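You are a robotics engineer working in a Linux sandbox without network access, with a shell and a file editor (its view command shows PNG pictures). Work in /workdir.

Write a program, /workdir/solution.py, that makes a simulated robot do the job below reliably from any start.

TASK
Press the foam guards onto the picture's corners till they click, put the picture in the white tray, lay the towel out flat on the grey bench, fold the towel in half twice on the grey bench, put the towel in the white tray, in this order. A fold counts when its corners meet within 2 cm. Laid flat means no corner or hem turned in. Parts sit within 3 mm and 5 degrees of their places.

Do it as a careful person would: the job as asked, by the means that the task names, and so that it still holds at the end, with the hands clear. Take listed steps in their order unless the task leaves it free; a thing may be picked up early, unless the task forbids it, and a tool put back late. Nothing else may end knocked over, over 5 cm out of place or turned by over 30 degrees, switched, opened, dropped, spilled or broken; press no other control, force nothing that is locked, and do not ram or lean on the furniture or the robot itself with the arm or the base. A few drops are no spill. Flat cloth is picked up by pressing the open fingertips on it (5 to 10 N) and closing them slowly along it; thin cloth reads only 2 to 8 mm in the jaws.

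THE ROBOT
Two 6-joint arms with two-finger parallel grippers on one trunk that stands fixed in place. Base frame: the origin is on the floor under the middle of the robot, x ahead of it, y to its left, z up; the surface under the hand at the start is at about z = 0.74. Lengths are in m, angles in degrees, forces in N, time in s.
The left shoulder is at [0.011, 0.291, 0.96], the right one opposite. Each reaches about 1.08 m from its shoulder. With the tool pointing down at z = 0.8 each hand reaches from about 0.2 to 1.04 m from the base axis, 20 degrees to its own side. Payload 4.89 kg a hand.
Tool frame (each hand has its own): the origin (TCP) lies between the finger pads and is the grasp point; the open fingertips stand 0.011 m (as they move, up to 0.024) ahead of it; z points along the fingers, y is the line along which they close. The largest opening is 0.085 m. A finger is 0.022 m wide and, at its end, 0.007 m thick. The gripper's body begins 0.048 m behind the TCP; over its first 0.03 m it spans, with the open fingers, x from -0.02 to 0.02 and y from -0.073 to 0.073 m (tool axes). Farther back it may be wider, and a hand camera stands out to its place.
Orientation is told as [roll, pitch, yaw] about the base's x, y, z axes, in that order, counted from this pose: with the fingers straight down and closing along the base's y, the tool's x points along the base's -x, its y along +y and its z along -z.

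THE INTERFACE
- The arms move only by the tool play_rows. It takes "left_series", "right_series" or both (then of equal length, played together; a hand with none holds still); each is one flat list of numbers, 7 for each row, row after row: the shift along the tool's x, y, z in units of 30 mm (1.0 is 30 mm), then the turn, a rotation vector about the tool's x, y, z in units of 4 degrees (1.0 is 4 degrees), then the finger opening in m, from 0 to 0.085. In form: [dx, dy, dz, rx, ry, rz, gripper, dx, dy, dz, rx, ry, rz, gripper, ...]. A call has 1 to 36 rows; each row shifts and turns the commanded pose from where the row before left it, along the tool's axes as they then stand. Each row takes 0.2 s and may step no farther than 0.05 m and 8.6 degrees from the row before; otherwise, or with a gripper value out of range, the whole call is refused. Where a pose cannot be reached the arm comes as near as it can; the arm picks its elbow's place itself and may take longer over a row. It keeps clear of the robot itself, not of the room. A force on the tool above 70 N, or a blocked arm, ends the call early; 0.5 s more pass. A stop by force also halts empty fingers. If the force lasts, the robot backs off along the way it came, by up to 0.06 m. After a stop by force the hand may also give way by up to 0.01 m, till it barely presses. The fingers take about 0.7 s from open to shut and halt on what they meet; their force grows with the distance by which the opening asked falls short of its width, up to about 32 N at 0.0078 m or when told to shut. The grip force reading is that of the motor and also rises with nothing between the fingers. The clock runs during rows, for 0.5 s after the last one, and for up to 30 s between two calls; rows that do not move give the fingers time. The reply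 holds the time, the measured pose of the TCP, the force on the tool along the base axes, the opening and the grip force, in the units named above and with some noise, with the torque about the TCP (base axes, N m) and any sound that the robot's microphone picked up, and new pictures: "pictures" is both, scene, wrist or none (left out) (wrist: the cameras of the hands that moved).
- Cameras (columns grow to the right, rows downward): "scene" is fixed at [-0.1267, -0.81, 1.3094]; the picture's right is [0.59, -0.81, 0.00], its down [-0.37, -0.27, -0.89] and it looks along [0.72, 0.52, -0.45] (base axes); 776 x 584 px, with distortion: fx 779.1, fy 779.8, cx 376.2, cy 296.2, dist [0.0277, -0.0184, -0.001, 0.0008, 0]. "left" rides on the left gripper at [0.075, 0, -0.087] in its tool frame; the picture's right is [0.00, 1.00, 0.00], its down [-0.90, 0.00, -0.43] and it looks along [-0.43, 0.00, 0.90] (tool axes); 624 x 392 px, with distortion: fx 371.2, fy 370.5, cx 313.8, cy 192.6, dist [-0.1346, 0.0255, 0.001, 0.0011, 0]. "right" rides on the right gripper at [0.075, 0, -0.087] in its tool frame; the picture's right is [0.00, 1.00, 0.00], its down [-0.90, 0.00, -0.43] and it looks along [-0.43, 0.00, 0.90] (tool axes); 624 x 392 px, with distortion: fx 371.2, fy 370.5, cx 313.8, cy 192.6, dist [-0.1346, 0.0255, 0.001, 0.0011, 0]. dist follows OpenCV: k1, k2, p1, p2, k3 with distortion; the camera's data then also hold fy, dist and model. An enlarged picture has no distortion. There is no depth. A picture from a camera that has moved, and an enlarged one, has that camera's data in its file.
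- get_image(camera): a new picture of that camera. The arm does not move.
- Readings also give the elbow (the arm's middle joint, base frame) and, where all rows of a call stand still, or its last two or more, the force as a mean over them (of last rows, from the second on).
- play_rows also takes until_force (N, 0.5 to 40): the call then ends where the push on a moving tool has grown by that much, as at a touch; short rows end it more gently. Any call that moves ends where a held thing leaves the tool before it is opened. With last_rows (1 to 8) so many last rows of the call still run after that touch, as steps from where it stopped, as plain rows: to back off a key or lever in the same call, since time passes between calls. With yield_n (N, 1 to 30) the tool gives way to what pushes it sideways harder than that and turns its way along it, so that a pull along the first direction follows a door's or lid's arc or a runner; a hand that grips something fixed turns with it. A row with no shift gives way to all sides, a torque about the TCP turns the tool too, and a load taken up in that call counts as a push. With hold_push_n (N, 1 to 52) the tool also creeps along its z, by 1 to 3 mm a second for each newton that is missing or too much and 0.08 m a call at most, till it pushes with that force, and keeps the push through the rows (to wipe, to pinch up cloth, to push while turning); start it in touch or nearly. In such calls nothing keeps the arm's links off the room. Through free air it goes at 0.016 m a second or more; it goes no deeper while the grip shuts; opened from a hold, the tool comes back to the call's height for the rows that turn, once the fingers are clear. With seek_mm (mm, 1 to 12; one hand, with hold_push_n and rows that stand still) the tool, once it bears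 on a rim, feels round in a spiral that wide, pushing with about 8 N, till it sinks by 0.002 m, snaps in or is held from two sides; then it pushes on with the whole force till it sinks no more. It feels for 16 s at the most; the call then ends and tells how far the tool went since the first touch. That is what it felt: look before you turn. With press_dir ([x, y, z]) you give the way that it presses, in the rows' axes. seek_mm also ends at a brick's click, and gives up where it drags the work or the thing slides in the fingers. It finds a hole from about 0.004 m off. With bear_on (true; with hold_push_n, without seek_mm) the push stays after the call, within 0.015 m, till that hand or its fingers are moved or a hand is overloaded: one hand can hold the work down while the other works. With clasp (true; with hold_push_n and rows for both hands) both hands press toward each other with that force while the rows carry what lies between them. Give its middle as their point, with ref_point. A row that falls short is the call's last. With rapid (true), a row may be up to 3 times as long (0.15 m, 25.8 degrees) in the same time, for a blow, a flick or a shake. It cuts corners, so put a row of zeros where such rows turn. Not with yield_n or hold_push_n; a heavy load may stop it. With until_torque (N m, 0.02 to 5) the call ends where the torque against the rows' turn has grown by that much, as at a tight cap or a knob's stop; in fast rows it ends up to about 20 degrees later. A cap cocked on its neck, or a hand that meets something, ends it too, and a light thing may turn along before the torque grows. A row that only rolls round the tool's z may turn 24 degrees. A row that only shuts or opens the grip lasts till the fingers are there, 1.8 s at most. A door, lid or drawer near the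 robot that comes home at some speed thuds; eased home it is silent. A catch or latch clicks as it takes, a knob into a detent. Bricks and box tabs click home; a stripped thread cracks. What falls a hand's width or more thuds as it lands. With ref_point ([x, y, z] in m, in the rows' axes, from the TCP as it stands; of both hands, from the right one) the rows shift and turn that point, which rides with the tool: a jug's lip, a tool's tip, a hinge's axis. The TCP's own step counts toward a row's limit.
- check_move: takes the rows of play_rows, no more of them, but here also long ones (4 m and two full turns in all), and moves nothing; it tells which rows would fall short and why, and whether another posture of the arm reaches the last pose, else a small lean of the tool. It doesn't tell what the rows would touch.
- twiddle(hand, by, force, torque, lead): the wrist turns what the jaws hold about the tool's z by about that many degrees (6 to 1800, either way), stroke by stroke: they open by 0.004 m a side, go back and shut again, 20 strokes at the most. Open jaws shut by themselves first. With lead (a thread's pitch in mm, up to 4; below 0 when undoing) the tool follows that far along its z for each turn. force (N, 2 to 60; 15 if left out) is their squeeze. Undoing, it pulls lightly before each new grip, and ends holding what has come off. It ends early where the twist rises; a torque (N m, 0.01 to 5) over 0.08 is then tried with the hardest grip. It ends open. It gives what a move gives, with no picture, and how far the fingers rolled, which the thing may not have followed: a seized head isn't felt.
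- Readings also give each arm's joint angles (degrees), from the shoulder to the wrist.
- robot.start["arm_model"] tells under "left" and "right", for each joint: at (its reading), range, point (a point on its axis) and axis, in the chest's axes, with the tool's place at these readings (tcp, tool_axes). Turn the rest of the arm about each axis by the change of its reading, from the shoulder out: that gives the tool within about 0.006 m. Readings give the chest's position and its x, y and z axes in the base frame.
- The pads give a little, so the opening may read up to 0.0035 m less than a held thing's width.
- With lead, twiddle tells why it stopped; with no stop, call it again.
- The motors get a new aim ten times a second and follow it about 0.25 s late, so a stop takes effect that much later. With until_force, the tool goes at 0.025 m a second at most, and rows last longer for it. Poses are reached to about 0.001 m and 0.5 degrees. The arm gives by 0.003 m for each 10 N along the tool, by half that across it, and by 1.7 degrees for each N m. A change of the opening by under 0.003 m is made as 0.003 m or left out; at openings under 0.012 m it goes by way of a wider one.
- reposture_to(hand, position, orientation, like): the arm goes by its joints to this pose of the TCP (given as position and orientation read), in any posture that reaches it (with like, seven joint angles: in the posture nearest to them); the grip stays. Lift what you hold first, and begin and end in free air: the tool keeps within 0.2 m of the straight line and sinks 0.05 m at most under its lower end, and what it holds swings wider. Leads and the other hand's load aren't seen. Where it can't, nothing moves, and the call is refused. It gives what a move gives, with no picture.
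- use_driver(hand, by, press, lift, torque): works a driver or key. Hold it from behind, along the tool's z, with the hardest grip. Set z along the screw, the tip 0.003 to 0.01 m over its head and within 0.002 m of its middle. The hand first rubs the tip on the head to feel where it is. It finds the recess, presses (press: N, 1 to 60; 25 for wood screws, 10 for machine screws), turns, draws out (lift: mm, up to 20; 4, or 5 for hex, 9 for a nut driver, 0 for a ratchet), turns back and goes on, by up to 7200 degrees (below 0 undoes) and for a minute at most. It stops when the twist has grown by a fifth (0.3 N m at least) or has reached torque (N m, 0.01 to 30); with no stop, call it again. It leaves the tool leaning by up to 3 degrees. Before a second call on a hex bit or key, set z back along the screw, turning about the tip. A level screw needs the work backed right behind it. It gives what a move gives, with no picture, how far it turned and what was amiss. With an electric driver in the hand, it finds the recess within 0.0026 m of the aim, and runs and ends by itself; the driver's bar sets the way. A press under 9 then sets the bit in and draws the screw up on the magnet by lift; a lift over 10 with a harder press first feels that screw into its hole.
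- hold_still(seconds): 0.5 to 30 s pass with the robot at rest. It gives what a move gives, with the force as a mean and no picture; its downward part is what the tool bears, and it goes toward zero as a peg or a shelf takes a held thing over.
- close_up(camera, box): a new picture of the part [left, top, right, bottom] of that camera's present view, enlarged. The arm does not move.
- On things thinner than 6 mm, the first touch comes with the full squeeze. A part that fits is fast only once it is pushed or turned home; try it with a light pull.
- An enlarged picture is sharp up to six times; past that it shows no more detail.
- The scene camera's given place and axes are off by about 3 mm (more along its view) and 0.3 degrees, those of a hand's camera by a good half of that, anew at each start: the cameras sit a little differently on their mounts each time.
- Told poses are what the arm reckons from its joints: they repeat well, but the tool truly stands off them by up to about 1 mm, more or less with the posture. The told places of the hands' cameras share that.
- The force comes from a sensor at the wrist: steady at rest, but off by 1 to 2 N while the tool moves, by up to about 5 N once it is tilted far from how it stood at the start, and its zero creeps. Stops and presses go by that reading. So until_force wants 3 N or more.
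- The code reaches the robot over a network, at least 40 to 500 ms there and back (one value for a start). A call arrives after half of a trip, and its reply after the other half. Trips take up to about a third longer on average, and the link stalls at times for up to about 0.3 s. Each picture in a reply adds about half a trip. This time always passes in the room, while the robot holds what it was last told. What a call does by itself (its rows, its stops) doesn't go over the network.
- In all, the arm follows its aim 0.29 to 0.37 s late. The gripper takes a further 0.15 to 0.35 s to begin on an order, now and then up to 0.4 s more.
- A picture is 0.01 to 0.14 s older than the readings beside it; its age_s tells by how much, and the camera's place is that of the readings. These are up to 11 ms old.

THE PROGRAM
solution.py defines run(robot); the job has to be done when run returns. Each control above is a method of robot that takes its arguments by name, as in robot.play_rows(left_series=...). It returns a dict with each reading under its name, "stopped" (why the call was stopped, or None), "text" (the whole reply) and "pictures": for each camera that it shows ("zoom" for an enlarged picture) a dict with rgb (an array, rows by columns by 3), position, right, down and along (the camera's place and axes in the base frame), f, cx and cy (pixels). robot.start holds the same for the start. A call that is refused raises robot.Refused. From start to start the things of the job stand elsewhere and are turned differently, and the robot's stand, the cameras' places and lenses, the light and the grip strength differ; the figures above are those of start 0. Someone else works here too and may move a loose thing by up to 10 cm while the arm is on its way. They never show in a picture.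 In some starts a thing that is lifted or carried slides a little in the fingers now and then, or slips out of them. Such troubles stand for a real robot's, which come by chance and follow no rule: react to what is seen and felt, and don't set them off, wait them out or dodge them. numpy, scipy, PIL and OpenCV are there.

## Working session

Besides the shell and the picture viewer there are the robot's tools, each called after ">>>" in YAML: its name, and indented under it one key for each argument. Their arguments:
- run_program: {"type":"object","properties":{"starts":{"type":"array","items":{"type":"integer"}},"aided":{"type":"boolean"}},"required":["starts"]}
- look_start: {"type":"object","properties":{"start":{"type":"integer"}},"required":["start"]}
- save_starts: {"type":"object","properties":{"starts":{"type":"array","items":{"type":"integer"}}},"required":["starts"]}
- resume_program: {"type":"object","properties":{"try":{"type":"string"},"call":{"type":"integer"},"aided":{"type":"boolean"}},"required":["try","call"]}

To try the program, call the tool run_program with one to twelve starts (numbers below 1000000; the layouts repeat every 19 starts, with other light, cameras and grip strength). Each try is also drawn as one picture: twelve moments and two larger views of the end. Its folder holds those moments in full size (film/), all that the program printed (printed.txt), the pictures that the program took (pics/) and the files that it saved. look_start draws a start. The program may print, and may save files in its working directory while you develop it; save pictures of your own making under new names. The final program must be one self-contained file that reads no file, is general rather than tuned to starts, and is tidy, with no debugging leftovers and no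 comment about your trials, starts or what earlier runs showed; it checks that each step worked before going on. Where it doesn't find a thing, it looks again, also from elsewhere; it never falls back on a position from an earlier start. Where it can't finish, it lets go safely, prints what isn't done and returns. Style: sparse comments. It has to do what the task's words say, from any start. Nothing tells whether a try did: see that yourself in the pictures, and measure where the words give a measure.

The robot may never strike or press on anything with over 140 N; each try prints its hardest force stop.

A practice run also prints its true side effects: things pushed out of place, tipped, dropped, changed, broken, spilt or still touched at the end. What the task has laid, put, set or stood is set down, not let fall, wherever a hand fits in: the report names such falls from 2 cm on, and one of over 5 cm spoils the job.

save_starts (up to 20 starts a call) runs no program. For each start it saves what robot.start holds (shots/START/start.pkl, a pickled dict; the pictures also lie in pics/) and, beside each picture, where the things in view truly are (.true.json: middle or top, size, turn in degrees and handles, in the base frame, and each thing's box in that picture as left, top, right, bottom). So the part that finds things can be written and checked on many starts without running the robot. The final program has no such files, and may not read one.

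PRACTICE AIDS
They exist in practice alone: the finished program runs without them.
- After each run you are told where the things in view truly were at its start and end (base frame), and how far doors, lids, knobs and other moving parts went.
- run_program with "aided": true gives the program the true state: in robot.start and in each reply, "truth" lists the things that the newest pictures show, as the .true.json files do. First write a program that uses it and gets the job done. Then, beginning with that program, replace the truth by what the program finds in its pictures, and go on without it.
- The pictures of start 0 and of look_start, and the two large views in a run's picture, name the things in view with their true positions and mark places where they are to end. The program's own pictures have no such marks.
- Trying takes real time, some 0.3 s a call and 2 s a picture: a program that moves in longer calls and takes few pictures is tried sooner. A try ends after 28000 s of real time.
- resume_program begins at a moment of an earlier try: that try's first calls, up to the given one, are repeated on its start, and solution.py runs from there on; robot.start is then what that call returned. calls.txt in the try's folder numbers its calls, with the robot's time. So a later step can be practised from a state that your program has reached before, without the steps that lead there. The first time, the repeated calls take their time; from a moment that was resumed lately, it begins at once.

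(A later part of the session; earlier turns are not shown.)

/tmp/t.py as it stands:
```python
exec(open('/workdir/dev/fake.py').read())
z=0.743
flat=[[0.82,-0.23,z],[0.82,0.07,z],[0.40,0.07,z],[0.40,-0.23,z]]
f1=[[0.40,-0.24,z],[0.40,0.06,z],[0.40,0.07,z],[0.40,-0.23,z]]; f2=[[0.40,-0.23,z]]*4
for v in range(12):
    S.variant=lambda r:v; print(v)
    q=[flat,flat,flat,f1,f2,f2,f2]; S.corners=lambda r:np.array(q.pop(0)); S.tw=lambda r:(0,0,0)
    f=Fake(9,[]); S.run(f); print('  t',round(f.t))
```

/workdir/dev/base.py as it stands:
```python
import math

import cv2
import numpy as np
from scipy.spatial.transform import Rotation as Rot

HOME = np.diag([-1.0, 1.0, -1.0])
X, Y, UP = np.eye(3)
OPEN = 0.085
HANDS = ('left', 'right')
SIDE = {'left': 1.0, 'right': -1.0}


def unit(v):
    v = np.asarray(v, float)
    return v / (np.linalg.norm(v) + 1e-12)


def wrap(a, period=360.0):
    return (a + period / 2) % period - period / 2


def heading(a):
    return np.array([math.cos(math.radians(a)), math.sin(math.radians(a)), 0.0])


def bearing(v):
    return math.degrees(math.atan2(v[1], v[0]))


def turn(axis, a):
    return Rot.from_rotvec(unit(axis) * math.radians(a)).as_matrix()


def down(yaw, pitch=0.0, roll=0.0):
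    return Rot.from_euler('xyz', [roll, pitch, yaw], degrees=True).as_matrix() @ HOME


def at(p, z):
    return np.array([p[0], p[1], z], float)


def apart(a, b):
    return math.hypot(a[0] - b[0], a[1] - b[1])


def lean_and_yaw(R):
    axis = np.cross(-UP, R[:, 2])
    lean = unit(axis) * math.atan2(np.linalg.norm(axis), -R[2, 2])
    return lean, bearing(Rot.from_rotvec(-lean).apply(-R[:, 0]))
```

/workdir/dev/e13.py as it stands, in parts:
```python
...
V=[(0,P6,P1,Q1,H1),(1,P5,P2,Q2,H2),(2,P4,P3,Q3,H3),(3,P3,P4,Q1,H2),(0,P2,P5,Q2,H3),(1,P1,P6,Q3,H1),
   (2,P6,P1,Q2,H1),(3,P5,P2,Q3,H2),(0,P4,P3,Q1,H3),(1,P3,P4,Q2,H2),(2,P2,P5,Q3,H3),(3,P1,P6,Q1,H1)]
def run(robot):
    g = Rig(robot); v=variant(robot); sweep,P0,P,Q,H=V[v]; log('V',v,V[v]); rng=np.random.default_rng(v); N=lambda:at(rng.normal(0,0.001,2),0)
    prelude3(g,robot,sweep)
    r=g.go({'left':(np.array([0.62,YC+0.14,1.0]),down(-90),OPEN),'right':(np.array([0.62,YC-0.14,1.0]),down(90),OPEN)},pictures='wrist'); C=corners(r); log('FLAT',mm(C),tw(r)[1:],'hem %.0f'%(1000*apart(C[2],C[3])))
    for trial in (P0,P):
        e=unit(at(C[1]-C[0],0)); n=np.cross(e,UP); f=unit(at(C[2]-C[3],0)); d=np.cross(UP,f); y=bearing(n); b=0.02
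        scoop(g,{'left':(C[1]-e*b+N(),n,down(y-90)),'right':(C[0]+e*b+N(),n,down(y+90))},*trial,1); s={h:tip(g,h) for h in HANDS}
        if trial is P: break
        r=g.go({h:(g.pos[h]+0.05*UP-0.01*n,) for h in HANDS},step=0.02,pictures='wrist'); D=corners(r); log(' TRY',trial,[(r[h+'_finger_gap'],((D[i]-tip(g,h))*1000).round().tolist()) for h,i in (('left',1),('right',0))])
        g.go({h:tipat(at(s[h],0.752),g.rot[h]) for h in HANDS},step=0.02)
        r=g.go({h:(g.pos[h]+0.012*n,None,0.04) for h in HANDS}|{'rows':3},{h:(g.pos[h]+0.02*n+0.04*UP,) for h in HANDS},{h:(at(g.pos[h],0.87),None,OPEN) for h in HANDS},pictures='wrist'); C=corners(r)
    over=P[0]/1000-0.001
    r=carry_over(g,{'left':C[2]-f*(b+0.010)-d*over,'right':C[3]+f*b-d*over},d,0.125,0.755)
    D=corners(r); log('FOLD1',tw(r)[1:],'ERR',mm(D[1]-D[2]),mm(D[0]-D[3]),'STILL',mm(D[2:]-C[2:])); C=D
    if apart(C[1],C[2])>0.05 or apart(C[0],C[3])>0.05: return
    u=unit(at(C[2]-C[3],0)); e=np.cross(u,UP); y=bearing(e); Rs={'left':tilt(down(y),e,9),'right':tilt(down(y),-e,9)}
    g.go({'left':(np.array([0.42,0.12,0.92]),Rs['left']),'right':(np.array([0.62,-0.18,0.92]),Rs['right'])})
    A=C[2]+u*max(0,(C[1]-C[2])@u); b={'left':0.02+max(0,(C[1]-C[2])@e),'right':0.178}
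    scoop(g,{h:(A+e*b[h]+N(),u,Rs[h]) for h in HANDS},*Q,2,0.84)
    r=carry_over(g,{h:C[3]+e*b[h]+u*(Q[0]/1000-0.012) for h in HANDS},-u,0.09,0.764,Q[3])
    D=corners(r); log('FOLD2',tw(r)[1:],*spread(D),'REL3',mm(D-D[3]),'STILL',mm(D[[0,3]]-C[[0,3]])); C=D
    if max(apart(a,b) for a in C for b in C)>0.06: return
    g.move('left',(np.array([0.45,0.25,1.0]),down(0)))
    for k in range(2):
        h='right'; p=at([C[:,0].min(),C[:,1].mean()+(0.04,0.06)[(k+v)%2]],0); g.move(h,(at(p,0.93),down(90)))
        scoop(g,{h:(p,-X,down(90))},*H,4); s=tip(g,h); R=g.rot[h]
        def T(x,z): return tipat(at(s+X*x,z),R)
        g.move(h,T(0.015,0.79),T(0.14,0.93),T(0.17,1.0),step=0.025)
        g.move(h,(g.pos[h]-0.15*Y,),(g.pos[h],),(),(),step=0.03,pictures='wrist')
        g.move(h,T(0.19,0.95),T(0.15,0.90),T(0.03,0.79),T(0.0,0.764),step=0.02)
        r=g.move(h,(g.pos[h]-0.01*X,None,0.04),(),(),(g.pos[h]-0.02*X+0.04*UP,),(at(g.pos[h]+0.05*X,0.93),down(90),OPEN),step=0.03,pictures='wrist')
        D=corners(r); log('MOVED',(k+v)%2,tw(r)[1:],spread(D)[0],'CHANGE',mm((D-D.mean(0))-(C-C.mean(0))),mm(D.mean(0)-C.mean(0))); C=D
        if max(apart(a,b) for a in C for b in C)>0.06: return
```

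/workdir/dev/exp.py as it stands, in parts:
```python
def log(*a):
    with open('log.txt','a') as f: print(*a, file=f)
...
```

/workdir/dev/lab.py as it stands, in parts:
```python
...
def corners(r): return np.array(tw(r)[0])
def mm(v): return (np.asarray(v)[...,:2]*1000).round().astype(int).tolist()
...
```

```bash
cd /workdir; for s in 9 28 47 66 85 104 123 142 161 180 199 218; do grep -E '^V|FLAT|TRY|FOLD|MOVED|scoop' runs/016_start$s/log.txt | sed -E 's/, /,/g; s/\.0([],])/\1/g; s/ scoop \([^)]*\)/ s/; s/SPREAD ([0-9]+) \[.*REL3/S \1 REL3/; s/FLAT \[.*\]\]/FLAT/' | tr '\n' '~' | sed 's/~ s/ s/g' | tr '~' '\n' | cut -c1-230 ; done
```

```text
V 0 (0,(50,-10,7,0),(30,10,7,0),(35,12,8,8),(42,12,7,22))
FLAT (0.98,0.754) hem 278 s [(0.0039,7.7,0.7416),(0.0039,7.4,0.7415)] 
 TRY (50,-10,7,0) [(0.0039,[10,19,-17]),(0.0039,[4,-22,-16])] s [(0.0045,5.2,0.742),(0.0045,5.5,0.7414)] 
FOLD1 (0.47,0.774) ERR [32,-16] [35,-1] STILL [[1,6],[-4,-3]] s [(0.0073,9.5,0.7454),(0.0109,6.5,0.7427)] 
FOLD2 (0.24,0.787) S 34 REL3 [[27,-5],[32,-11],[14,2],[0,0]] STILL [[-11,-5],[-3,-1]] s [(0.0129,8.1,0.7505)] 
MOVED 0 (0.24,0.785) SPREAD 21 CHANGE [[-3,-1],[-7,2],[-8,-2],[16,1]] [-2,-3] s [(0.0112,7.6,0.7494)] 
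MOVED 1 (0.25,0.782) SPREAD 39 CHANGE [[4,-2],[-8,0],[-13,-1],[16,2]] [2,0]
V 1 (1,(42,10,7,4),(35,10,7,0),(35,12,8,13),(42,12,7,28))
FLAT (1,0.747) hem 296 s [(0.0064,7,0.7424),(0.0044,6,0.7424)] 
 TRY (42,10,7,4) [(0.0044,[2,15,3]),(0.0044,[-1,-16,1])] s [(0.004,7.9,0.7409),(0.004,6,0.7427)] 
FOLD1 (0.51,0.762) ERR [0,-11] [3,0] STILL [[1,0],[-1,0]] s [(0.0044,11.7,0.7449),(0.0116,7.5,0.7458)] 
FOLD2 (0.26,0.774) S 22 REL3 [[-1,0],[1,-5],[7,16],[0,0]] STILL [[-6,-5],[-2,-5]] s [(0.008,11.1,0.7472)] 
MOVED 1 (0.27,0.771) SPREAD 21 CHANGE [[12,-1],[-3,-3],[-8,-3],[-2,7]] [7,1] s [(0.0128,7.7,0.7471)] 
MOVED 0 (0.26,0.778) SPREAD 24 CHANGE [[1,-2],[-2,2],[-2,3],[2,-3]] [2,-1]
V 2 (2,(42,10,7,0),(35,10,7,4),(42,12,8,10),(35,12,7,26))
FLAT (1,0.747) hem 293 s [(0.0051,7.2,0.742),(0.0048,7.1,0.742)] 
 TRY (42,10,7,0) [(0.0051,[5,14,-4]),(0.0048,[0,-12,0])] s [(0.0041,6.3,0.7412),(0.0061,6,0.7416)] 
FOLD1 (0.51,0.762) ERR [-1,-9] [4,-1] STILL [[2,0],[0,-1]] s [(0.0099,5.5,0.7444),(0.0109,7.2,0.7434)] 
FOLD2 (0.26,0.774) S 15 REL3 [[1,-1],[-2,-9],[1,6],[0,0]] STILL [[-3,-5],[0,-5]] s [(0.0092,8.2,0.748)] 
MOVED 0 (0.27,0.778) SPREAD 15 CHANGE [[5,-1],[0,0],[-4,0],[0,1]] [-2,0] s [(0.0082,8.9,0.7485)] 
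MOVED 1 (0.27,0.769) SPREAD 19 CHANGE [[3,-3],[1,-3],[-1,-2],[-4,7]] [3,-2]
V 3 (3,(35,10,7,4),(42,10,7,0),(35,12,8,8),(42,12,7,28))
FLAT (1,0.749) hem 289 s [(0.0047,5.9,0.7412),(0.0065,6.5,0.741)] 
 TRY (35,10,7,4) [(0.0047,[2,19,3]),(0.0047,[-1,-18,2])] s [(0.0077,8.7,0.7415),(0.0047,6.6,0.7419)] 
FOLD1 (0.51,0.764) ERR [1,-11] [6,3] STILL [[-2,1],[-6,1]] s [(0.0047,6.1,0.7444),(0.0099,8.8,0.7449)] 
FOLD2 (0.27,0.775) S 19 REL3 [[3,2],[1,-4],[-1,15],[0,0]] STILL [[-1,-1],[2,0]] s [(0.0087,9,0.7469)] 
MOVED 1 (0.27,0.772) SPREAD 20 CHANGE [[4,-3],[0,-2],[-2,-11],[-2,15]] [0,-2] s [(0.0093,9.2,0.747)] 
MOVED 0 (0.27,0.769) SPREAD 19 CHANGE [[2,0],[-2,1],[-2,0],[1,0]] [1,-2]
V 4 (0,(35,10,7,0),(42,10,7,4),(35,12,8,13),(35,12,7,26))
FLAT (0.99,0.755) hem 280 s [(0.0044,6.6,0.7416),(0.0044,4.9,0.7415)] 
 TRY (35,10,7,0) [(0.0044,[2,17,1]),(0.004,[1,-20,1])] s [(0.0048,7.2,0.7423),(0.0044,7,0.7406)] 
FOLD1 (0.51,0.766) ERR [-2,-17] [1,6] STILL [[-1,3],[-3,-3]] s [(0.006,7.3,0.7437),(0.008,6.4,0.7431)] 
FOLD2 (0.27,0.774) S 19 REL3 [[-2,5],[4,-4],[8,15],[0,0]] STILL [[-6,-6],[-3,-5]] s [(0.0088,8.7,0.7473)] 
MOVED 0 (0.27,0.778) SPREAD 17 CHANGE [[4,-2],[0,-1],[-2,-3],[-1,6]] [-2,0] s [(0.0084,10.1,0.7472)] 
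MOVED 1 (0.26,0.776) SPREAD 82 CHANGE [[3,-18],[-1,-17],[-5,-19],[5,54]] [-1,19]
V 5 (1,(30,10,7,0),(50,-10,7,0),(42,12,8,10),(42,12,7,22))
FLAT (1,0.748) hem 296 s [(0.0039,6.1,0.7414),(0.0039,6.1,0.7418)] 
 TRY (30,10,7,0) [(0.0039,[3,19,-1]),(0.0039,[2,-19,-2])] s [(0.0044,5.9,0.7416),(0.0039,6.5,0.7419)] 
FOLD1 (0.5,0.772) ERR [51,-12] [64,-2] STILL [[5,-1],[7,-2]]
V 6 (2,(50,-10,7,0),(30,10,7,0),(35,12,8,13),(42,12,7,22))
FLAT (1,0.748) hem 293 s [(0.0041,7,0.7416),(0.0041,7.5,0.7423)] 
 TRY (50,-10,7,0) [(0.0041,[10,14,-15]),(0.0041,[2,-20,-17])] s [(0.0048,5.8,0.7426),(0.0044,5.7,0.742)] 
FOLD1 (0.51,0.762) ERR [-17,-14] [6,0] STILL [[-17,1],[-4,-1]] s [(0.0044,6.9,0.7442),(0.0109,5.2,0.7439)] 
FOLD2 (0.27,0.774) S 28 REL3 [[3,0],[-20,8],[-7,26],[0,0]] STILL [[0,-15],[3,-15]] s [(0.0082,11.6,0.7495)] 
MOVED 0 (0.27,0.77) SPREAD 31 CHANGE [[3,0],[7,1],[-5,-1],[-4,1]] [-6,0] s [(0.0082,8.6,0.7483)] 
MOVED 1 (0.27,0.774) SPREAD 34 CHANGE [[4,-3],[0,-1],[0,-2],[-3,6]] [-1,-1]
V 7 (3,(42,10,7,4),(35,10,7,0),(42,12,8,10),(42,12,7,28))
FLAT (1,0.751) hem 291 s [(0.0063,6.6,0.7423),(0.0043,5.4,0.7423)] 
 TRY (42,10,7,4) [(0.0043,[3,16,5]),(0.0043,[-0,-19,2])] s [(0.0043,6.9,0.7413),(0.0043,5.8,0.7422)] 
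FOLD1 (0.51,0.763) ERR [-1,-13] [8,-2] STILL [[1,1],[-4,1]] s [(0.0112,6.6,0.7435),(0.0089,11.3,0.7455)] 
FOLD2 (0.27,0.778) S 9 REL3 [[4,-2],[-1,-2],[2,6],[0,0]] STILL [[-3,-3],[1,-3]] s [(0.0089,9.2,0.7465)] 
MOVED 1 (0.27,0.769) SPREAD 18 CHANGE [[4,-1],[3,-5],[-3,-4],[-3,10]] [4,0] s [(0.0096,9.2,0.7473)] 
MOVED 0 (0.27,0.77) SPREAD 16 CHANGE [[2,-1],[-2,0],[-3,2],[4,-2]] [-1,-1]
V 8 (0,(42,10,7,0),(35,10,7,4),(35,12,8,8),(35,12,7,26))
FLAT (0.99,0.753) hem 285 s [(0.0067,9.2,0.7422),(0.0045,10.8,0.7426)] 
 TRY (42,10,7,0) [(0.0045,[2,18,1]),(0.0045,[1,-19,-0])] s [(0.0047,6.6,0.7413),(0.0045,6.9,0.7412)] 
FOLD1 (0.51,0.763) ERR [-1,-11] [5,1] STILL [[0,1],[-1,-3]] s [(0.0053,13.6,0.7467),(0.0088,7.8,0.7432)] 
FOLD2 (0.28,0.774) S 24 REL3 [[3,0],[-3,-23],[-5,1],[0,0]] STILL [[-1,-3],[1,-2]] s [(0.0075,11.2,0.7483)] 
MOVED 0 (0.29,0.772) SPREAD 27 CHANGE [[6,0],[-2,0],[-6,0],[4,-1]] [-3,1] s [(0.0065,9.9,0.7478)] 
MOVED 1 (0.3,0.787) SPREAD 127 CHANGE [[-24,-12],[-25,-9],[-30,-7],[77,30]] [18,11]
V 9 (1,(35,10,7,4),(42,10,7,0),(35,12,8,13),(42,12,7,28))
FLAT (1,0.746) hem 298 s [(0.0044,7,0.7409),(0.0064,7.4,0.7412)] 
 TRY (35,10,7,4) [(0.0044,[2,17,3]),(0.0048,[-1,-20,1])] s [(0.006,6.6,0.7421),(0.0064,7.9,0.7414)] 
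FOLD1 (0.51,0.762) ERR [0,-12] [4,-1] STILL [[-1,-1],[-1,0]] s [(0.0048,6.9,0.7445),(0.006,8.5,0.7424)] 
FOLD2 (0.26,0.773) S 20 REL3 [[0,-2],[6,-5],[2,15],[0,0]] STILL [[-5,-5],[-1,-4]] s [(0.0088,8.7,0.7452)] 
MOVED 1 (0.27,0.779) SPREAD 26 CHANGE [[7,-1],[1,-3],[-8,-1],[0,5]] [9,-2] s [(0.012,8.3,0.7454)] 
MOVED 0 (0.27,0.774) SPREAD 30 CHANGE [[2,-5],[-1,-2],[-2,3],[0,3]] [2,4]
V 10 (2,(35,10,7,0),(42,10,7,4),(42,12,8,10),(35,12,7,26))
FLAT (1,0.749) hem 293 s [(0.0048,7.6,0.741),(0.0061,7.7,0.7421)] 
 TRY (35,10,7,0) [(0.0045,[0,19,-0]),(0.0045,[1,-19,-3])] s [(0.0045,4.9,0.7421),(0.0077,7.9,0.7425)] 
FOLD1 (0.51,0.765) ERR [-2,-12] [10,0] STILL [[0,1],[-2,1]] s [(0.0099,5.3,0.7446),(0.0091,9.1,0.7451)] 
FOLD2 (0.26,0.78) S 19 REL3 [[5,-2],[3,-3],[2,16],[0,0]] STILL [[-8,-1],[-3,1]] s [(0.0083,7.3,0.7488)] 
MOVED 0 (0.27,0.775) SPREAD 20 CHANGE [[5,2],[-2,0],[-4,0],[2,0]] [-1,3] s [(0.0083,11.8,0.7481)] 
MOVED 1 (0.28,0.783) SPREAD 137 CHANGE [[-31,-12],[-32,-9],[-35,-7],[97,29]] [25,11]
V 11 (3,(30,10,7,0),(50,-10,7,0),(35,12,8,8),(42,12,7,22))
FLAT (1,0.749) hem 291 s [(0.0043,6.4,0.7416),(0.0043,7.3,0.7411)] 
 TRY (30,10,7,0) [(0.0043,[2,17,-2]),(0.0043,[-0,-19,-2])] s [(0.0043,6.9,0.7417),(0.0043,5.7,0.742)] 
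FOLD1 (0.5,0.755) ERR [-4,-9] [-1,0] STILL [[9,1],[7,-2]] s [(0.0065,9.8,0.7448),(0.0104,6.1,0.7438)] 
FOLD2 (0.26,0.771) S 13 REL3 [[-1,0],[-1,-5],[1,8],[0,0]] STILL [[-3,-2],[-3,-2]] s [(0.0095,6.7,0.7483)] 
MOVED 1 (0.27,0.773) SPREAD 21 CHANGE [[-2,0],[-5,0],[-5,-1],[14,0]] [2,2] s [(0.0151,5.9,0.7485)] 
MOVED 0 (0.27,0.771) SPREAD 26 CHANGE [[-1,0],[-1,1],[-2,2],[3,-3]] [2,-1]
```

```bash
cd /workdir; python3 - <<'E'
s=open('dev/e13.py').read()
head='''V=[((d,12,8,t),r,(hd,12,7,ht),yo) for (d,t,r),(hd,ht,yo) in zip([(d,t,r) for d in (30,36,44) for t in (4,11) for r in (0,30)],
   [(42,27,.028),(48,27,.04),(48,33,.028),(42,33,.04),(48,27,.028),(42,27,.04),(42,33,.028),(48,33,.04),(48,27,.04),(42,33,.028),(42,27,.028),(48,33,.04)])]
'''
s=head+s[s.index('def run'):]
s=s.replace("sweep,P0,P,Q,H=V[v]","Q,rt,H,yo=V[v]; sweep=1; P=(37,10,7,2)").replace("for trial in (P0,P):","for trial in (P,):")
s=s.replace("C[2]-f*(b+0.010)-d*over,'right':C[3]+f*b-d*over","C[2]-f*(b+0.013)-d*over,'right':C[3]+f*b-d*(over-0.006)")
s=s.replace("(Q[0]/1000-0.012) for h in HANDS},-u,0.09,0.764,Q[3])","(Q[0]/1000-0.018) for h in HANDS},-u,0.09,0.764,Q[3]+rt)")
s=s.replace("(0.04,0.06)[(k+v)%2]","yo").replace("'MOVED',(k+v)%2,","'MOVED',")
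s=s.replace("*Q,2,0.84)","*Q,2,0.84,'wrist'); log(' after',mm(corners(g.last)[[0,3]]-C[[0,3]]))")
open('dev/e14.py','w').write(s)
E
cat dev/base.py dev/cam.py dev/kin.py dev/rig.py dev/exp.py dev/lab.py dev/e14.py > solution.py
sed -i 's/q=\[flat,flat,flat,f1/q=[flat,f1,f1/' /tmp/t.py; python3 /tmp/t.py | tr '\n' ' '
cat > /tmp/g.sh <<'E'
cd /workdir; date; for s in 9 28 47 66 85 104 123 142 161 180 199 218; do grep -E '^V|FLAT|TRY|FOLD|MOVED|scoop|after' runs/$1_start$s/log.txt | sed -E 's/, /,/g; s/\.0([],])/\1/g; s/ scoop \([^)]*\)/ s/; s/SPREAD ([0-9]+) \[.*REL3/S \1 REL3/; s/FLAT \[.*\]\]/FLAT/; s/,0\.7[0-9]{2,3}\)/)/g' | tr '\n' '~' | sed 's/~ s/ s/g; s/~ after/ after/g; s/~FLAT/ FLAT/' | tr '~' '\n' | cut -c1-230 ; done
E
```

```text
0   t 106 1   t 108 2   t 107 3   t 108 4   t 107 5   t 107 6   t 107 7   t 108 8   t 107 9   t 108 10   t 107 11   t 108 
```

>>> run_program:
  starts: [9,28,47,66,85,104,123,142,161,180,199,218]
  aided: true

```text
start 9: the program ran to its end; ended at 125 s after 40 calls; force stops 0; side effects: none; picture: runs/017_start9/film.png
truly, at the start (base frame, m): corner guard middle [0.774, 0.004, 0.763], turned 96.0 degrees; corner guard middle [0.699, -0.004, 0.763], turned 96.0 degrees; corner guard middle [0.764, 0.103, 0.763], turned 96.0 degrees; corner guard middle [0.688, 0.095, 0.763], turned 96.0 degrees; picture middle [0.566, 0.032, 0.764], turned 96.0 degrees; white tray top [0.516, -0.661, 0.744], turned -94.0 degrees; towel middle [0.536, -0.218, 0.761], its own corners [[0.495, -0.244, 0.743], [0.578, -0.324, 0.743], [0.561, -0.082, 0.743], [0.383, -0.206, 0.743]], 29% lying open; grey bench top [0.72, -0.32, 0.74], turned -90.0 degrees; picture board middle [0.644, 0.04, 0.749], turned 96.0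 degrees; white tray middle [0.516, -0.661, 0.767], turned -94.0 degrees
truly, at the end (base frame, m): corner guard middle [0.698, 0.231, 0.763], turned 95.0 degrees; picture middle [0.567, 0.27, 0.764], turned 96.0 degrees; towel middle [0.49, -0.163, 0.758], its own corners [[0.376, -0.206, 0.744], [0.372, -0.221, 0.75], [0.364, -0.197, 0.755], [0.501, -0.227, 0.743]], 24% lying open; grey bench top [0.72, -0.32, 0.74], turned -90.0 degrees; picture board middle [0.644, 0.276, 0.749], turned 95.0 degrees

start 28: the program ran to its end; ended at 141 s after 40 calls; force stops 0; side effects: none; picture: runs/017_start28/film.png
truly, at the start (base frame, m): corner guard middle [0.774, 0.004, 0.763], turned 96.0 degrees; corner guard middle [0.699, -0.004, 0.763], turned 96.0 degrees; corner guard middle [0.764, 0.104, 0.763], turned 96.0 degrees; corner guard middle [0.688, 0.096, 0.763], turned 96.0 degrees; picture middle [0.566, 0.032, 0.764], turned 96.0 degrees; white tray top [0.516, -0.66, 0.744], turned -94.0 degrees; towel middle [0.536, -0.218, 0.761], its own corners [[0.495, -0.244, 0.743], [0.578, -0.324, 0.743], [0.562, -0.082, 0.743], [0.383, -0.206, 0.743]], 29% lying open; grey bench top [0.72, -0.32, 0.74], turned -90.0 degrees; picture board middle [0.644, 0.04, 0.749], turned 96.0 degrees; white tray middle [0.516, -0.66, 0.767], turned -94.0 degrees
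truly, at the end (base frame, m): corner guard middle [0.773, 0.24, 0.763], turned 95.0 degrees; corner guard middle [0.698, 0.233, 0.763], turned 95.0 degrees; corner guard middle [0.764, 0.339, 0.763], turned 95.0 degrees; corner guard middle [0.688, 0.332, 0.763], turned 96.0 degrees; picture middle [0.566, 0.271, 0.764], turned 96.0 degrees; towel middle [0.477, -0.151, 0.753], its own corners [[0.377, -0.215, 0.749], [0.377, -0.213, 0.755], [0.368, -0.202, 0.757], [0.37, -0.214, 0.744]], 26% lying open; grey bench top [0.72, -0.32, 0.74], turned -90.0 degrees; picture board middle [0.644, 0.278, 0.749], turned 95.0 degrees

start 47: the program ran to its end; ended at 128 s after 40 calls; force stops 0; side effects: none; picture: runs/017_start47/film.png
truly, at the start (base frame, m): corner guard middle [0.774, 0.004, 0.763], turned 96.0 degrees; corner guard middle [0.699, -0.004, 0.763], turned 96.0 degrees; corner guard middle [0.764, 0.103, 0.763], turned 96.0 degrees; corner guard middle [0.688, 0.095, 0.763], turned 96.0 degrees; picture middle [0.566, 0.032, 0.764], turned 96.0 degrees; white tray top [0.516, -0.661, 0.744], turned -94.0 degrees; towel middle [0.536, -0.218, 0.761], its own corners [[0.495, -0.244, 0.743], [0.578, -0.324, 0.743], [0.561, -0.082, 0.743], [0.383, -0.206, 0.743]], 29% lying open; grey bench top [0.72, -0.32, 0.74], turned -90.0 degrees; picture board middle [0.644, 0.04, 0.749], turned 96.0 degrees; white tray middle [0.516, -0.661, 0.767], turned -94.0 degrees
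truly, at the end (base frame, m): corner guard middle [0.697, 0.227, 0.763], turned 94.0 degrees; picture middle [0.567, 0.267, 0.764], turned 96.0 degrees; towel middle [0.485, -0.164, 0.753], its own corners [[0.378, -0.21, 0.747], [0.376, -0.225, 0.759], [0.37, -0.211, 0.762], [0.383, -0.215, 0.743]], 27% lying open; grey bench top [0.72, -0.32, 0.74], turned -90.0 degrees; picture board middle [0.644, 0.274, 0.749], turned 96.0 degrees

start 66: the program ran to its end; ended at 130 s after 40 calls; force stops 0; side effects: none; picture: runs/017_start66/film.png
truly, at the start (base frame, m): corner guard middle [0.774, 0.004, 0.763], turned 96.0 degrees; corner guard middle [0.699, -0.004, 0.763], turned 96.0 degrees; corner guard middle [0.764, 0.104, 0.763], turned 96.0 degrees; corner guard middle [0.688, 0.096, 0.763], turned 96.0 degrees; picture middle [0.566, 0.032, 0.764], turned 96.0 degrees; white tray top [0.516, -0.66, 0.744], turned -94.0 degrees; towel middle [0.536, -0.218, 0.761], its own corners [[0.495, -0.244, 0.743], [0.578, -0.324, 0.743], [0.562, -0.082, 0.743], [0.383, -0.206, 0.743]], 29% lying open; grey bench top [0.72, -0.32, 0.74], turned -90.0 degrees; picture board middle [0.644, 0.04, 0.749], turned 96.0 degrees; white tray middle [0.516, -0.66, 0.767], turned -94.0 degrees
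truly, at the end (base frame, m): corner guard middle [0.768, 0.228, 0.763], turned 91.0 degrees; corner guard middle [0.694, 0.227, 0.763], turned 93.0 degrees; corner guard middle [0.766, 0.325, 0.763], turned 90.0 degrees; corner guard middle [0.689, 0.323, 0.763], turned 91.0 degrees; picture middle [0.566, 0.269, 0.764], turned 96.0 degrees; towel middle [0.485, -0.157, 0.752], its own corners [[0.386, -0.21, 0.748], [0.379, -0.222, 0.754], [0.367, -0.205, 0.758], [0.381, -0.206, 0.743]], 27% lying open; grey bench top [0.72, -0.32, 0.74], turned -90.0 degrees; picture board middle [0.643, 0.275, 0.749], turned 95.0 degrees

start 85: the program ran to its end; ended at 139 s after 40 calls; force stops 0; side effects: none; picture: runs/017_start85/film.png
truly, at the start (base frame, m): corner guard middle [0.774, 0.004, 0.763], turned 96.0 degrees; corner guard middle [0.699, -0.004, 0.763], turned 96.0 degrees; corner guard middle [0.764, 0.103, 0.763], turned 96.0 degrees; corner guard middle [0.688, 0.095, 0.763], turned 96.0 degrees; picture middle [0.566, 0.032, 0.764], turned 96.0 degrees; white tray top [0.516, -0.661, 0.744], turned -94.0 degrees; towel middle [0.536, -0.218, 0.761], its own corners [[0.495, -0.244, 0.743], [0.578, -0.324, 0.743], [0.561, -0.082, 0.743], [0.383, -0.206, 0.743]], 29% lying open; grey bench top [0.72, -0.32, 0.74], turned -90.0 degrees; picture board middle [0.644, 0.04, 0.749], turned 96.0 degrees; white tray middle [0.516, -0.661, 0.767], turned -94.0 degrees
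truly, at the end (base frame, m): corner guard middle [0.768, 0.227, 0.763], turned 91.0 degrees; corner guard middle [0.694, 0.227, 0.763], turned 93.0 degrees; corner guard middle [0.766, 0.321, 0.763], turned 90.0 degrees; corner guard middle [0.69, 0.321, 0.763], turned 90.0 degrees; picture middle [0.567, 0.269, 0.764], turned 96.0 degrees; white tray top [0.516, -0.661, 0.744], turned -94.0 degrees; towel middle [0.483, -0.188, 0.755], its own corners [[0.379, -0.22, 0.749], [0.377, -0.246, 0.749], [0.375, -0.24, 0.759], [0.377, -0.245, 0.743]], 25% lying open; grey bench top [0.72, -0.32, 0.74], turned -90.0 degrees; picture board middle [0.644, 0.275, 0.749], turned 95.0 degrees

start 104: the program ran to its end; ended at 131 s after 40 calls; force stops 0; side effects: none; picture: runs/017_start104/film.png
truly, at the start (base frame, m): corner guard middle [0.774, 0.004, 0.763], turned 96.0 degrees; corner guard middle [0.699, -0.004, 0.763], turned 96.0 degrees; corner guard middle [0.764, 0.104, 0.763], turned 96.0 degrees; corner guard middle [0.688, 0.096, 0.763], turned 96.0 degrees; picture middle [0.566, 0.032, 0.764], turned 96.0 degrees; white tray top [0.516, -0.66, 0.744], turned -94.0 degrees; towel middle [0.536, -0.218, 0.761], its own corners [[0.495, -0.244, 0.743], [0.578, -0.324, 0.743], [0.562, -0.082, 0.743], [0.383, -0.206, 0.743]], 29% lying open; grey bench top [0.72, -0.32, 0.74], turned -90.0 degrees; picture board middle [0.644, 0.04, 0.749], turned 96.0 degrees; white tray middle [0.516, -0.66, 0.767], turned -94.0 degrees
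truly, at the end (base frame, m): corner guard middle [0.771, 0.234, 0.763], turned 93.0 degrees; corner guard middle [0.697, 0.23, 0.763], turned 94.0 degrees; corner guard middle [0.765, 0.333, 0.763], turned 93.0 degrees; corner guard middle [0.69, 0.328, 0.763], turned 93.0 degrees; picture middle [0.567, 0.27, 0.764], turned 96.0 degrees; towel middle [0.466, -0.153, 0.753], its own corners [[0.366, -0.211, 0.75], [0.369, -0.223, 0.757], [0.358, -0.207, 0.764], [0.356, -0.21, 0.743]], 26% lying open; picture board middle [0.644, 0.277, 0.749], turned 95.0 degrees

start 123: the program ran to its end; ended at 134 s after 40 calls; force stops 0; side effects: none; picture: runs/017_start123/film.png
truly, at the start (base frame, m): corner guard middle [0.774, 0.004, 0.763], turned 96.0 degrees; corner guard middle [0.699, -0.004, 0.763], turned 96.0 degrees; corner guard middle [0.764, 0.103, 0.763], turned 96.0 degrees; corner guard middle [0.688, 0.095, 0.763], turned 96.0 degrees; picture middle [0.566, 0.032, 0.764], turned 96.0 degrees; white tray top [0.516, -0.661, 0.744], turned -94.0 degrees; towel middle [0.536, -0.218, 0.761], its own corners [[0.495, -0.244, 0.743], [0.578, -0.324, 0.743], [0.561, -0.082, 0.743], [0.383, -0.206, 0.743]], 29% lying open; grey bench top [0.72, -0.32, 0.74], turned -90.0 degrees; picture board middle [0.644, 0.04, 0.749], turned 96.0 degrees; white tray middle [0.516, -0.661, 0.767], turned -94.0 degrees
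truly, at the end (base frame, m): corner guard middle [0.773, 0.237, 0.763], turned 94.0 degrees; corner guard middle [0.697, 0.231, 0.763], turned 95.0 degrees; picture middle [0.567, 0.27, 0.764], turned 96.0 degrees; towel middle [0.479, -0.168, 0.752], its own corners [[0.36, -0.214, 0.755], [0.377, -0.233, 0.754], [0.363, -0.208, 0.763], [0.377, -0.216, 0.743]], 27% lying open; grey bench top [0.72, -0.32, 0.74], turned -90.0 degrees; picture board middle [0.644, 0.277, 0.749], turned 95.0 degrees

start 142: the program ran to its end; ended at 137 s after 40 calls; force stops 0; side effects: none; picture: runs/017_start142/film.png
truly, at the start (base frame, m): corner guard middle [0.774, 0.004, 0.763], turned 96.0 degrees; corner guard middle [0.699, -0.004, 0.763], turned 96.0 degrees; corner guard middle [0.764, 0.104, 0.763], turned 96.0 degrees; corner guard middle [0.688, 0.096, 0.763], turned 96.0 degrees; picture middle [0.566, 0.032, 0.764], turned 96.0 degrees; white tray top [0.516, -0.66, 0.744], turned -94.0 degrees; towel middle [0.536, -0.218, 0.761], its own corners [[0.495, -0.244, 0.743], [0.578, -0.324, 0.743], [0.562, -0.082, 0.743], [0.383, -0.206, 0.743]], 29% lying open; grey bench top [0.72, -0.32, 0.74], turned -90.0 degrees; picture board middle [0.644, 0.04, 0.749], turned 96.0 degrees; white tray middle [0.516, -0.66, 0.767], turned -94.0 degrees
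truly, at the end (base frame, m): corner guard middle [0.772, 0.235, 0.763], turned 94.0 degrees; corner guard middle [0.697, 0.23, 0.763], turned 94.0 degrees; corner guard middle [0.766, 0.332, 0.763], turned 93.0 degrees; corner guard middle [0.69, 0.328, 0.763], turned 93.0 degrees; picture middle [0.567, 0.27, 0.764], turned 96.0 degrees; towel middle [0.481, -0.209, 0.753], its own corners [[0.387, -0.265, 0.748], [0.37, -0.265, 0.748], [0.361, -0.256, 0.745], [0.382, -0.266, 0.743]], 28% lying open; grey bench top [0.72, -0.32, 0.74], turned -90.0 degrees; picture board middle [0.644, 0.277, 0.749], turned 96.0 degrees

start 161: the program ran to its end; ended at 143 s after 40 calls; force stops 0; side effects: none; picture: runs/017_start161/film.png
truly, at the start (base frame, m): corner guard middle [0.774, 0.004, 0.763], turned 96.0 degrees; corner guard middle [0.699, -0.004, 0.763], turned 96.0 degrees; corner guard middle [0.764, 0.104, 0.763], turned 96.0 degrees; corner guard middle [0.688, 0.096, 0.763], turned 96.0 degrees; picture middle [0.566, 0.032, 0.764], turned 96.0 degrees; white tray top [0.516, -0.66, 0.744], turned -94.0 degrees; towel middle [0.536, -0.218, 0.761], its own corners [[0.495, -0.244, 0.743], [0.578, -0.324, 0.743], [0.562, -0.082, 0.743], [0.383, -0.206, 0.743]], 29% lying open; grey bench top [0.72, -0.32, 0.74], turned -90.0 degrees; picture board middle [0.644, 0.04, 0.749], turned 96.0 degrees; white tray middle [0.516, -0.66, 0.767], turned -94.0 degrees
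truly, at the end (base frame, m): corner guard middle [0.772, 0.237, 0.763], turned 95.0 degrees; corner guard middle [0.697, 0.23, 0.763], turned 95.0 degrees; corner guard middle [0.764, 0.336, 0.763], turned 95.0 degrees; corner guard middle [0.689, 0.33, 0.763], turned 95.0 degrees; picture middle [0.566, 0.27, 0.764], turned 96.0 degrees; white tray top [0.516, -0.66, 0.744], turned -94.0 degrees; towel middle [0.476, -0.149, 0.753], its own corners [[0.381, -0.21, 0.743], [0.382, -0.228, 0.746], [0.368, -0.21, 0.75], [0.398, -0.215, 0.743]], 27% lying open; grey bench top [0.72, -0.32, 0.74], turned -90.0 degrees; picture board middle [0.644, 0.276, 0.749], turned 95.0 degrees

start 180: the program ran to its end; ended at 130 s after 40 calls; force stops 0; side effects: none; picture: runs/017_start180/film.png
truly, at the start (base frame, m): corner guard middle [0.774, 0.004, 0.763], turned 96.0 degrees; corner guard middle [0.699, -0.004, 0.763], turned 96.0 degrees; corner guard middle [0.764, 0.103, 0.763], turned 96.0 degrees; corner guard middle [0.688, 0.095, 0.763], turned 96.0 degrees; picture middle [0.566, 0.032, 0.764], turned 96.0 degrees; white tray top [0.516, -0.661, 0.744], turned -94.0 degrees; towel middle [0.536, -0.218, 0.761], its own corners [[0.495, -0.244, 0.743], [0.578, -0.324, 0.743], [0.561, -0.082, 0.743], [0.383, -0.206, 0.743]], 29% lying open; grey bench top [0.72, -0.32, 0.74], turned -90.0 degrees; picture board middle [0.644, 0.04, 0.749], turned 96.0 degrees; white tray middle [0.516, -0.661, 0.767], turned -94.0 degrees
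truly, at the end (base frame, m): corner guard middle [0.765, 0.227, 0.763], turned 90.0 degrees; corner guard middle [0.692, 0.227, 0.763], turned 92.0 degrees; corner guard middle [0.764, 0.323, 0.763], turned 91.0 degrees; corner guard middle [0.687, 0.323, 0.763], turned 90.0 degrees; picture middle [0.565, 0.27, 0.764], turned 96.0 degrees; towel middle [0.51, -0.205, 0.755], its own corners [[0.414, -0.219, 0.754], [0.401, -0.251, 0.75], [0.385, -0.246, 0.752], [0.405, -0.278, 0.743]], 27% lying open; grey bench top [0.72, -0.32, 0.74], turned -90.0 degrees; picture board middle [0.642, 0.277, 0.749], turned 95.0 degrees

start 199: the program ran to its end; ended at 133 s after 40 calls; force stops 0; side effects: none; picture: runs/017_start199/film.png
truly, at the start (base frame, m): corner guard middle [0.774, 0.004, 0.763], turned 96.0 degrees; corner guard middle [0.699, -0.004, 0.763], turned 96.0 degrees; corner guard middle [0.764, 0.103, 0.763], turned 96.0 degrees; corner guard middle [0.688, 0.095, 0.763], turned 96.0 degrees; picture middle [0.566, 0.032, 0.764], turned 96.0 degrees; white tray top [0.516, -0.661, 0.744], turned -94.0 degrees; towel middle [0.536, -0.218, 0.761], its own corners [[0.495, -0.244, 0.743], [0.578, -0.324, 0.743], [0.561, -0.082, 0.743], [0.383, -0.206, 0.743]], 29% lying open; grey bench top [0.72, -0.32, 0.74], turned -90.0 degrees; picture board middle [0.644, 0.04, 0.749], turned 96.0 degrees; white tray middle [0.516, -0.661, 0.767], turned -94.0 degrees
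truly, at the end (base frame, m): corner guard middle [0.774, 0.239, 0.763], turned 96.0 degrees; corner guard middle [0.699, 0.231, 0.763], turned 96.0 degrees; corner guard middle [0.764, 0.338, 0.763], turned 96.0 degrees; corner guard middle [0.689, 0.331, 0.763], turned 96.0 degrees; picture middle [0.567, 0.269, 0.764], turned 96.0 degrees; white tray top [0.516, -0.661, 0.744], turned -94.0 degrees; towel middle [0.486, -0.156, 0.752], its own corners [[0.374, -0.212, 0.752], [0.386, -0.223, 0.758], [0.373, -0.201, 0.763], [0.386, -0.216, 0.743]], 27% lying open; grey bench top [0.72, -0.32, 0.74], turned -90.0 degrees; picture board middle [0.644, 0.276, 0.749], turned 96.0 degrees

start 218: the program ran to its end; ended at 141 s after 40 calls; force stops 0; side effects: none; picture: runs/017_start218/film.png
truly, at the start (base frame, m): corner guard middle [0.774, 0.004, 0.763], turned 96.0 degrees; corner guard middle [0.699, -0.004, 0.763], turned 96.0 degrees; corner guard middle [0.764, 0.104, 0.763], turned 96.0 degrees; corner guard middle [0.688, 0.096, 0.763], turned 96.0 degrees; picture middle [0.566, 0.032, 0.764], turned 96.0 degrees; white tray top [0.516, -0.66, 0.744], turned -94.0 degrees; towel middle [0.536, -0.218, 0.761], its own corners [[0.495, -0.244, 0.743], [0.578, -0.324, 0.743], [0.562, -0.082, 0.743], [0.383, -0.206, 0.743]], 29% lying open; grey bench top [0.72, -0.32, 0.74], turned -90.0 degrees; picture board middle [0.644, 0.04, 0.749], turned 96.0 degrees; white tray middle [0.516, -0.66, 0.767], turned -94.0 degrees
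truly, at the end (base frame, m): corner guard middle [0.775, 0.24, 0.763], turned 96.0 degrees; corner guard middle [0.699, 0.233, 0.763], turned 96.0 degrees; corner guard middle [0.765, 0.339, 0.763], turned 96.0 degrees; corner guard middle [0.689, 0.332, 0.763], turned 96.0 degrees; picture middle [0.568, 0.27, 0.764], turned 96.0 degrees; towel middle [0.495, -0.167, 0.754], its own corners [[0.397, -0.217, 0.755], [0.389, -0.235, 0.757], [0.371, -0.199, 0.751], [0.403, -0.214, 0.743]], 28% lying open; grey bench top [0.72, -0.32, 0.74], turned -90.0 degrees; picture board middle [0.645, 0.278, 0.749], turned 96.0 degrees
```

```bash
bash /tmp/g.sh 017
```

```text
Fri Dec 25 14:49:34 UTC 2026
V 0 ((30,12,8,4),0,(42,12,7,27),0.028) FLAT (1) hem 294 s [(0.0039,6),(0.0045,5.7)] 
FOLD1 (0.51) ERR [6,-16] [1,3] STILL [[-3,-2],[-3,-2]] s [(0.0039,7.3),(0.0036,7.2)]  after [[3,3],[3,3]]
FOLD2 (0.28) S 23 REL3 [[-2,3],[4,-15],[-8,5],[0,0]] STILL [[1,-6],[4,-6]] s [(0.0115,8.5)] 
MOVED (0.27) SPREAD 28 CHANGE [[-1,-1],[-6,0],[-6,5],[11,-3]] [5,0] s [(0.0081,13)] 
MOVED (0.24) SPREAD 140 CHANGE [[-26,3],[-31,5],[-27,4],[85,-13]] [24,-1]
V 1 ((30,12,8,4),30,(48,12,7,27),0.04) FLAT (1) hem 296 s [(0.004,7.3),(0.0044,6.6)] 
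FOLD1 (0.52) ERR [4,-16] [8,2] STILL [[-2,0],[-5,1]] s [(0.0044,8.2),(0.004,8.6)]  after [[2,3],[1,3]]
FOLD2 (0.26) S 11 REL3 [[2,2],[2,2],[-4,10],[0,0]] STILL [[-6,-5],[0,-5]] s [(0.0148,6.1)] 
MOVED (0.26) SPREAD 15 CHANGE [[2,-2],[3,-1],[-1,3],[-3,-1]] [1,1] s [(0.0116,6.8)] 
MOVED (0.26) SPREAD 16 CHANGE [[0,-1],[-1,0],[0,0],[0,1]] [1,-3]
V 2 ((30,12,8,11),0,(48,12,7,33),0.028) FLAT (1) hem 296 s [(0.0048,5.7),(0.0068,6.7)] 
FOLD1 (0.51) ERR [6,-16] [4,6] STILL [[-1,0],[-4,-1]] s [(0.0044,7.8),(0.0044,9)]  after [[2,4],[1,5]]
FOLD2 (0.26) S 18 REL3 [[0,4],[8,-12],[6,-3],[0,0]] STILL [[-3,-3],[1,-1]] s [(0.0085,7.5)] 
MOVED (0.26) SPREAD 16 CHANGE [[6,-1],[-5,-1],[-6,1],[5,1]] [4,0] s [(0.0112,6.4)] 
MOVED (0.27) SPREAD 15 CHANGE [[-1,-1],[-1,1],[-4,4],[5,-4]] [1,-4]
V 3 ((30,12,8,11),30,(42,12,7,33),0.04) FLAT (1) hem 296 s [(0.0059,6.6),(0.0065,6.3)] 
FOLD1 (0.51) ERR [3,-14] [1,5] STILL [[-3,-2],[-5,0]] s [(0.0059,7.8),(0.0121,5.2)]  after [[2,5],[2,5]]
FOLD2 (0.26) S 16 REL3 [[-3,4],[4,-10],[1,-2],[0,0]] STILL [[-4,1],[0,2]] s [(0.0081,7.8)] 
MOVED (0.27) SPREAD 16 CHANGE [[9,0],[-1,-2],[-7,2],[-2,1]] [12,-1] s [(0.0109,5.9)] 
MOVED (0.27) SPREAD 21 CHANGE [[3,-5],[-2,-1],[-5,4],[5,2]] [-1,-1]
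V 4 ((36,12,8,4),0,(48,12,7,27),0.028) FLAT (1) hem 281 s [(0.0048,7.9),(0.0068,6.1)] 
FOLD1 (0.5,0.78) ERR [0,-20] [9,19] STILL [[2,3],[-16,-12]] s [(0.0044,6.7),(0.01,8.4)]  after [[-1,4],[0,4]]
FOLD2 (0.27) S 25 REL3 [[6,18],[2,-7],[7,-2],[0,0]] STILL [[-4,0],[-1,1]] s [(0.0136,7.3)] 
MOVED (0.25,0.78) SPREAD 27 CHANGE [[0,2],[2,0],[-3,0],[2,-2]] [-4,0] s [(0.0124,8.4)] 
MOVED (0.25) SPREAD 26 CHANGE [[0,0],[0,1],[-2,2],[2,-3]] [2,0]
V 5 ((36,12,8,4),30,(42,12,7,27),0.04) FLAT (1) hem 297 s [(0.0044,8),(0.0044,6.4)] 
FOLD1 (0.51) ERR [3,-16] [9,0] STILL [[-2,0],[-8,2]] s [(0.0065,7.6),(0.0081,7.5)]  after [[0,6],[0,6]]
FOLD2 (0.27) S 15 REL3 [[6,-1],[5,-11],[8,4],[0,0]] STILL [[-5,2],[-2,3]] s [(0.0081,6.7)] 
MOVED (0.26) SPREAD 17 CHANGE [[2,1],[4,-2],[-5,-2],[1,3]] [-2,-2] s [(0.0096,7.7)] 
MOVED (0.26) SPREAD 19 CHANGE [[1,0],[3,0],[-2,1],[-2,-2]] [-5,0]
V 6 ((36,12,8,11),0,(42,12,7,33),0.028) FLAT (1) hem 296 s [(0.0044,7),(0.0044,6.7)] 
FOLD1 (0.51) ERR [7,-13] [-6,9] STILL [[-4,-2],[-8,-2]] s [(0.0065,7.1),(0.0112,6.8)]  after [[0,2],[0,2]]
FOLD2 (0.27) S 27 REL3 [[-8,9],[10,-11],[2,10],[0,0]] STILL [[-4,-2],[-2,-2]] s [(0.0082,8.7)] 
MOVED (0.27) SPREAD 26 CHANGE [[0,-1],[0,0],[-6,1],[6,1]] [2,-2] s [(0.0085,8.6)] 
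MOVED (0.27) SPREAD 29 CHANGE [[0,-2],[-1,-2],[-1,1],[3,3]] [2,-2]
V 7 ((36,12,8,11),30,(48,12,7,33),0.04) FLAT (1) hem 293 s [(0.0043,7.2),(0.0063,6.2)] 
FOLD1 (0.51) ERR [2,-18] [7,6] STILL [[1,3],[-10,2]] s [(0.005,7.2),(0.0089,7)]  after [[0,1],[-1,2]]
FOLD2 (0.26) S 9 REL3 [[3,3],[5,1],[7,5],[0,0]] STILL [[-7,-5],[-3,-2]] s [(0.0083,12)] 
MOVED (0.27) SPREAD 20 CHANGE [[9,1],[-5,0],[-15,1],[11,-1]] [6,3] s [(0.0083,11)] 
MOVED (0.28) SPREAD 28 CHANGE [[4,-4],[-1,-1],[-2,4],[0,1]] [-2,1]
V 8 ((44,12,8,4),0,(48,12,7,27),0.04) FLAT (1) hem 296 s [(0.0047,7.5),(0.0045,7.1)] 
FOLD1 (0.51) ERR [5,-15] [2,5] STILL [[-3,-1],[-2,-1]] s [(0.0065,7.2),(0.01,7.9)]  after [[1,2],[1,3]]
FOLD2 (0.27) S 19 REL3 [[-1,4],[5,-14],[4,-3],[0,0]] STILL [[-3,-3],[0,-2]] s [(0.0085,12.1)] 
MOVED (0.27) SPREAD 31 CHANGE [[0,0],[-6,-2],[-15,3],[20,-2]] [8,-1] s [(0.008,10.4)] 
MOVED (0.27) SPREAD 30 CHANGE [[2,-2],[3,0],[-2,2],[-3,-1]] [4,-2]
V 9 ((44,12,8,4),30,(42,12,7,33),0.028) FLAT (1) hem 266 s [(0.0048,6.4),(0.0064,7.4)] 
FOLD1 (0.5) ERR [4,-20] [5,29] STILL [[4,3],[-16,-24]] s [(0.0076,9.2),(0.0076,9.4)]  after [[0,2],[0,0]]
FOLD2 (0.26) S 32 REL3 [[-1,32],[2,2],[2,2],[0,0]] STILL [[-5,-2],[1,-5]] s [(0.0096,8.4)] 
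MOVED (0.27) SPREAD 39 CHANGE [[10,3],[-2,1],[-13,1],[4,-4]] [17,4] s [(0.0092,12.1)] 
MOVED (0.27) SPREAD 60 CHANGE [[4,4],[0,4],[-5,9],[0,-16]] [-2,-3]
V 10 ((44,12,8,11),0,(42,12,7,27),0.028) FLAT (1) hem 294 s [(0.0064,7.1),(0.0067,7.1)] 
FOLD1 (0.51) ERR [6,-13] [-1,4] STILL [[-5,-2],[-2,-3]] s [(0.0115,6.7),(0.0115,5.3)]  after [[-1,0],[-1,0]]
FOLD2 (0.26) S 18 REL3 [[-4,3],[10,-9],[4,8],[0,0]] STILL [[-5,-9],[-2,-8]] s [(0.0083,8.2)] 
MOVED (0.27) SPREAD 23 CHANGE [[-1,1],[-2,-1],[-8,3],[12,-3]] [7,-3] s [(0.0088,10.1)] 
MOVED (0.27,0.77) SPREAD 26 CHANGE [[2,-2],[1,0],[0,2],[-3,0]] [-1,0]
V 11 ((44,12,8,11),30,(48,12,7,33),0.04) FLAT (1) hem 293 s [(0.0049,7),(0.0043,5.8)] 
FOLD1 (0.51) ERR [5,-18] [7,4] STILL [[-3,0],[-6,1]] s [(0.0065,8.5),(0.0101,7.5)]  after [[-1,0],[0,0]]
FOLD2 (0.27) S 33 REL3 [[1,4],[9,-15],[-3,16],[0,0]] STILL [[-4,-9],[2,-9]] s [(0.0121,6.7)] 
MOVED (0.28) SPREAD 41 CHANGE [[8,-2],[-1,-3],[-9,2],[4,1]] [13,1] s [(0.0085,8.9)] 
MOVED (0.28) SPREAD 40 CHANGE [[0,-2],[-7,0],[-5,0],[11,2]] [5,1]
```

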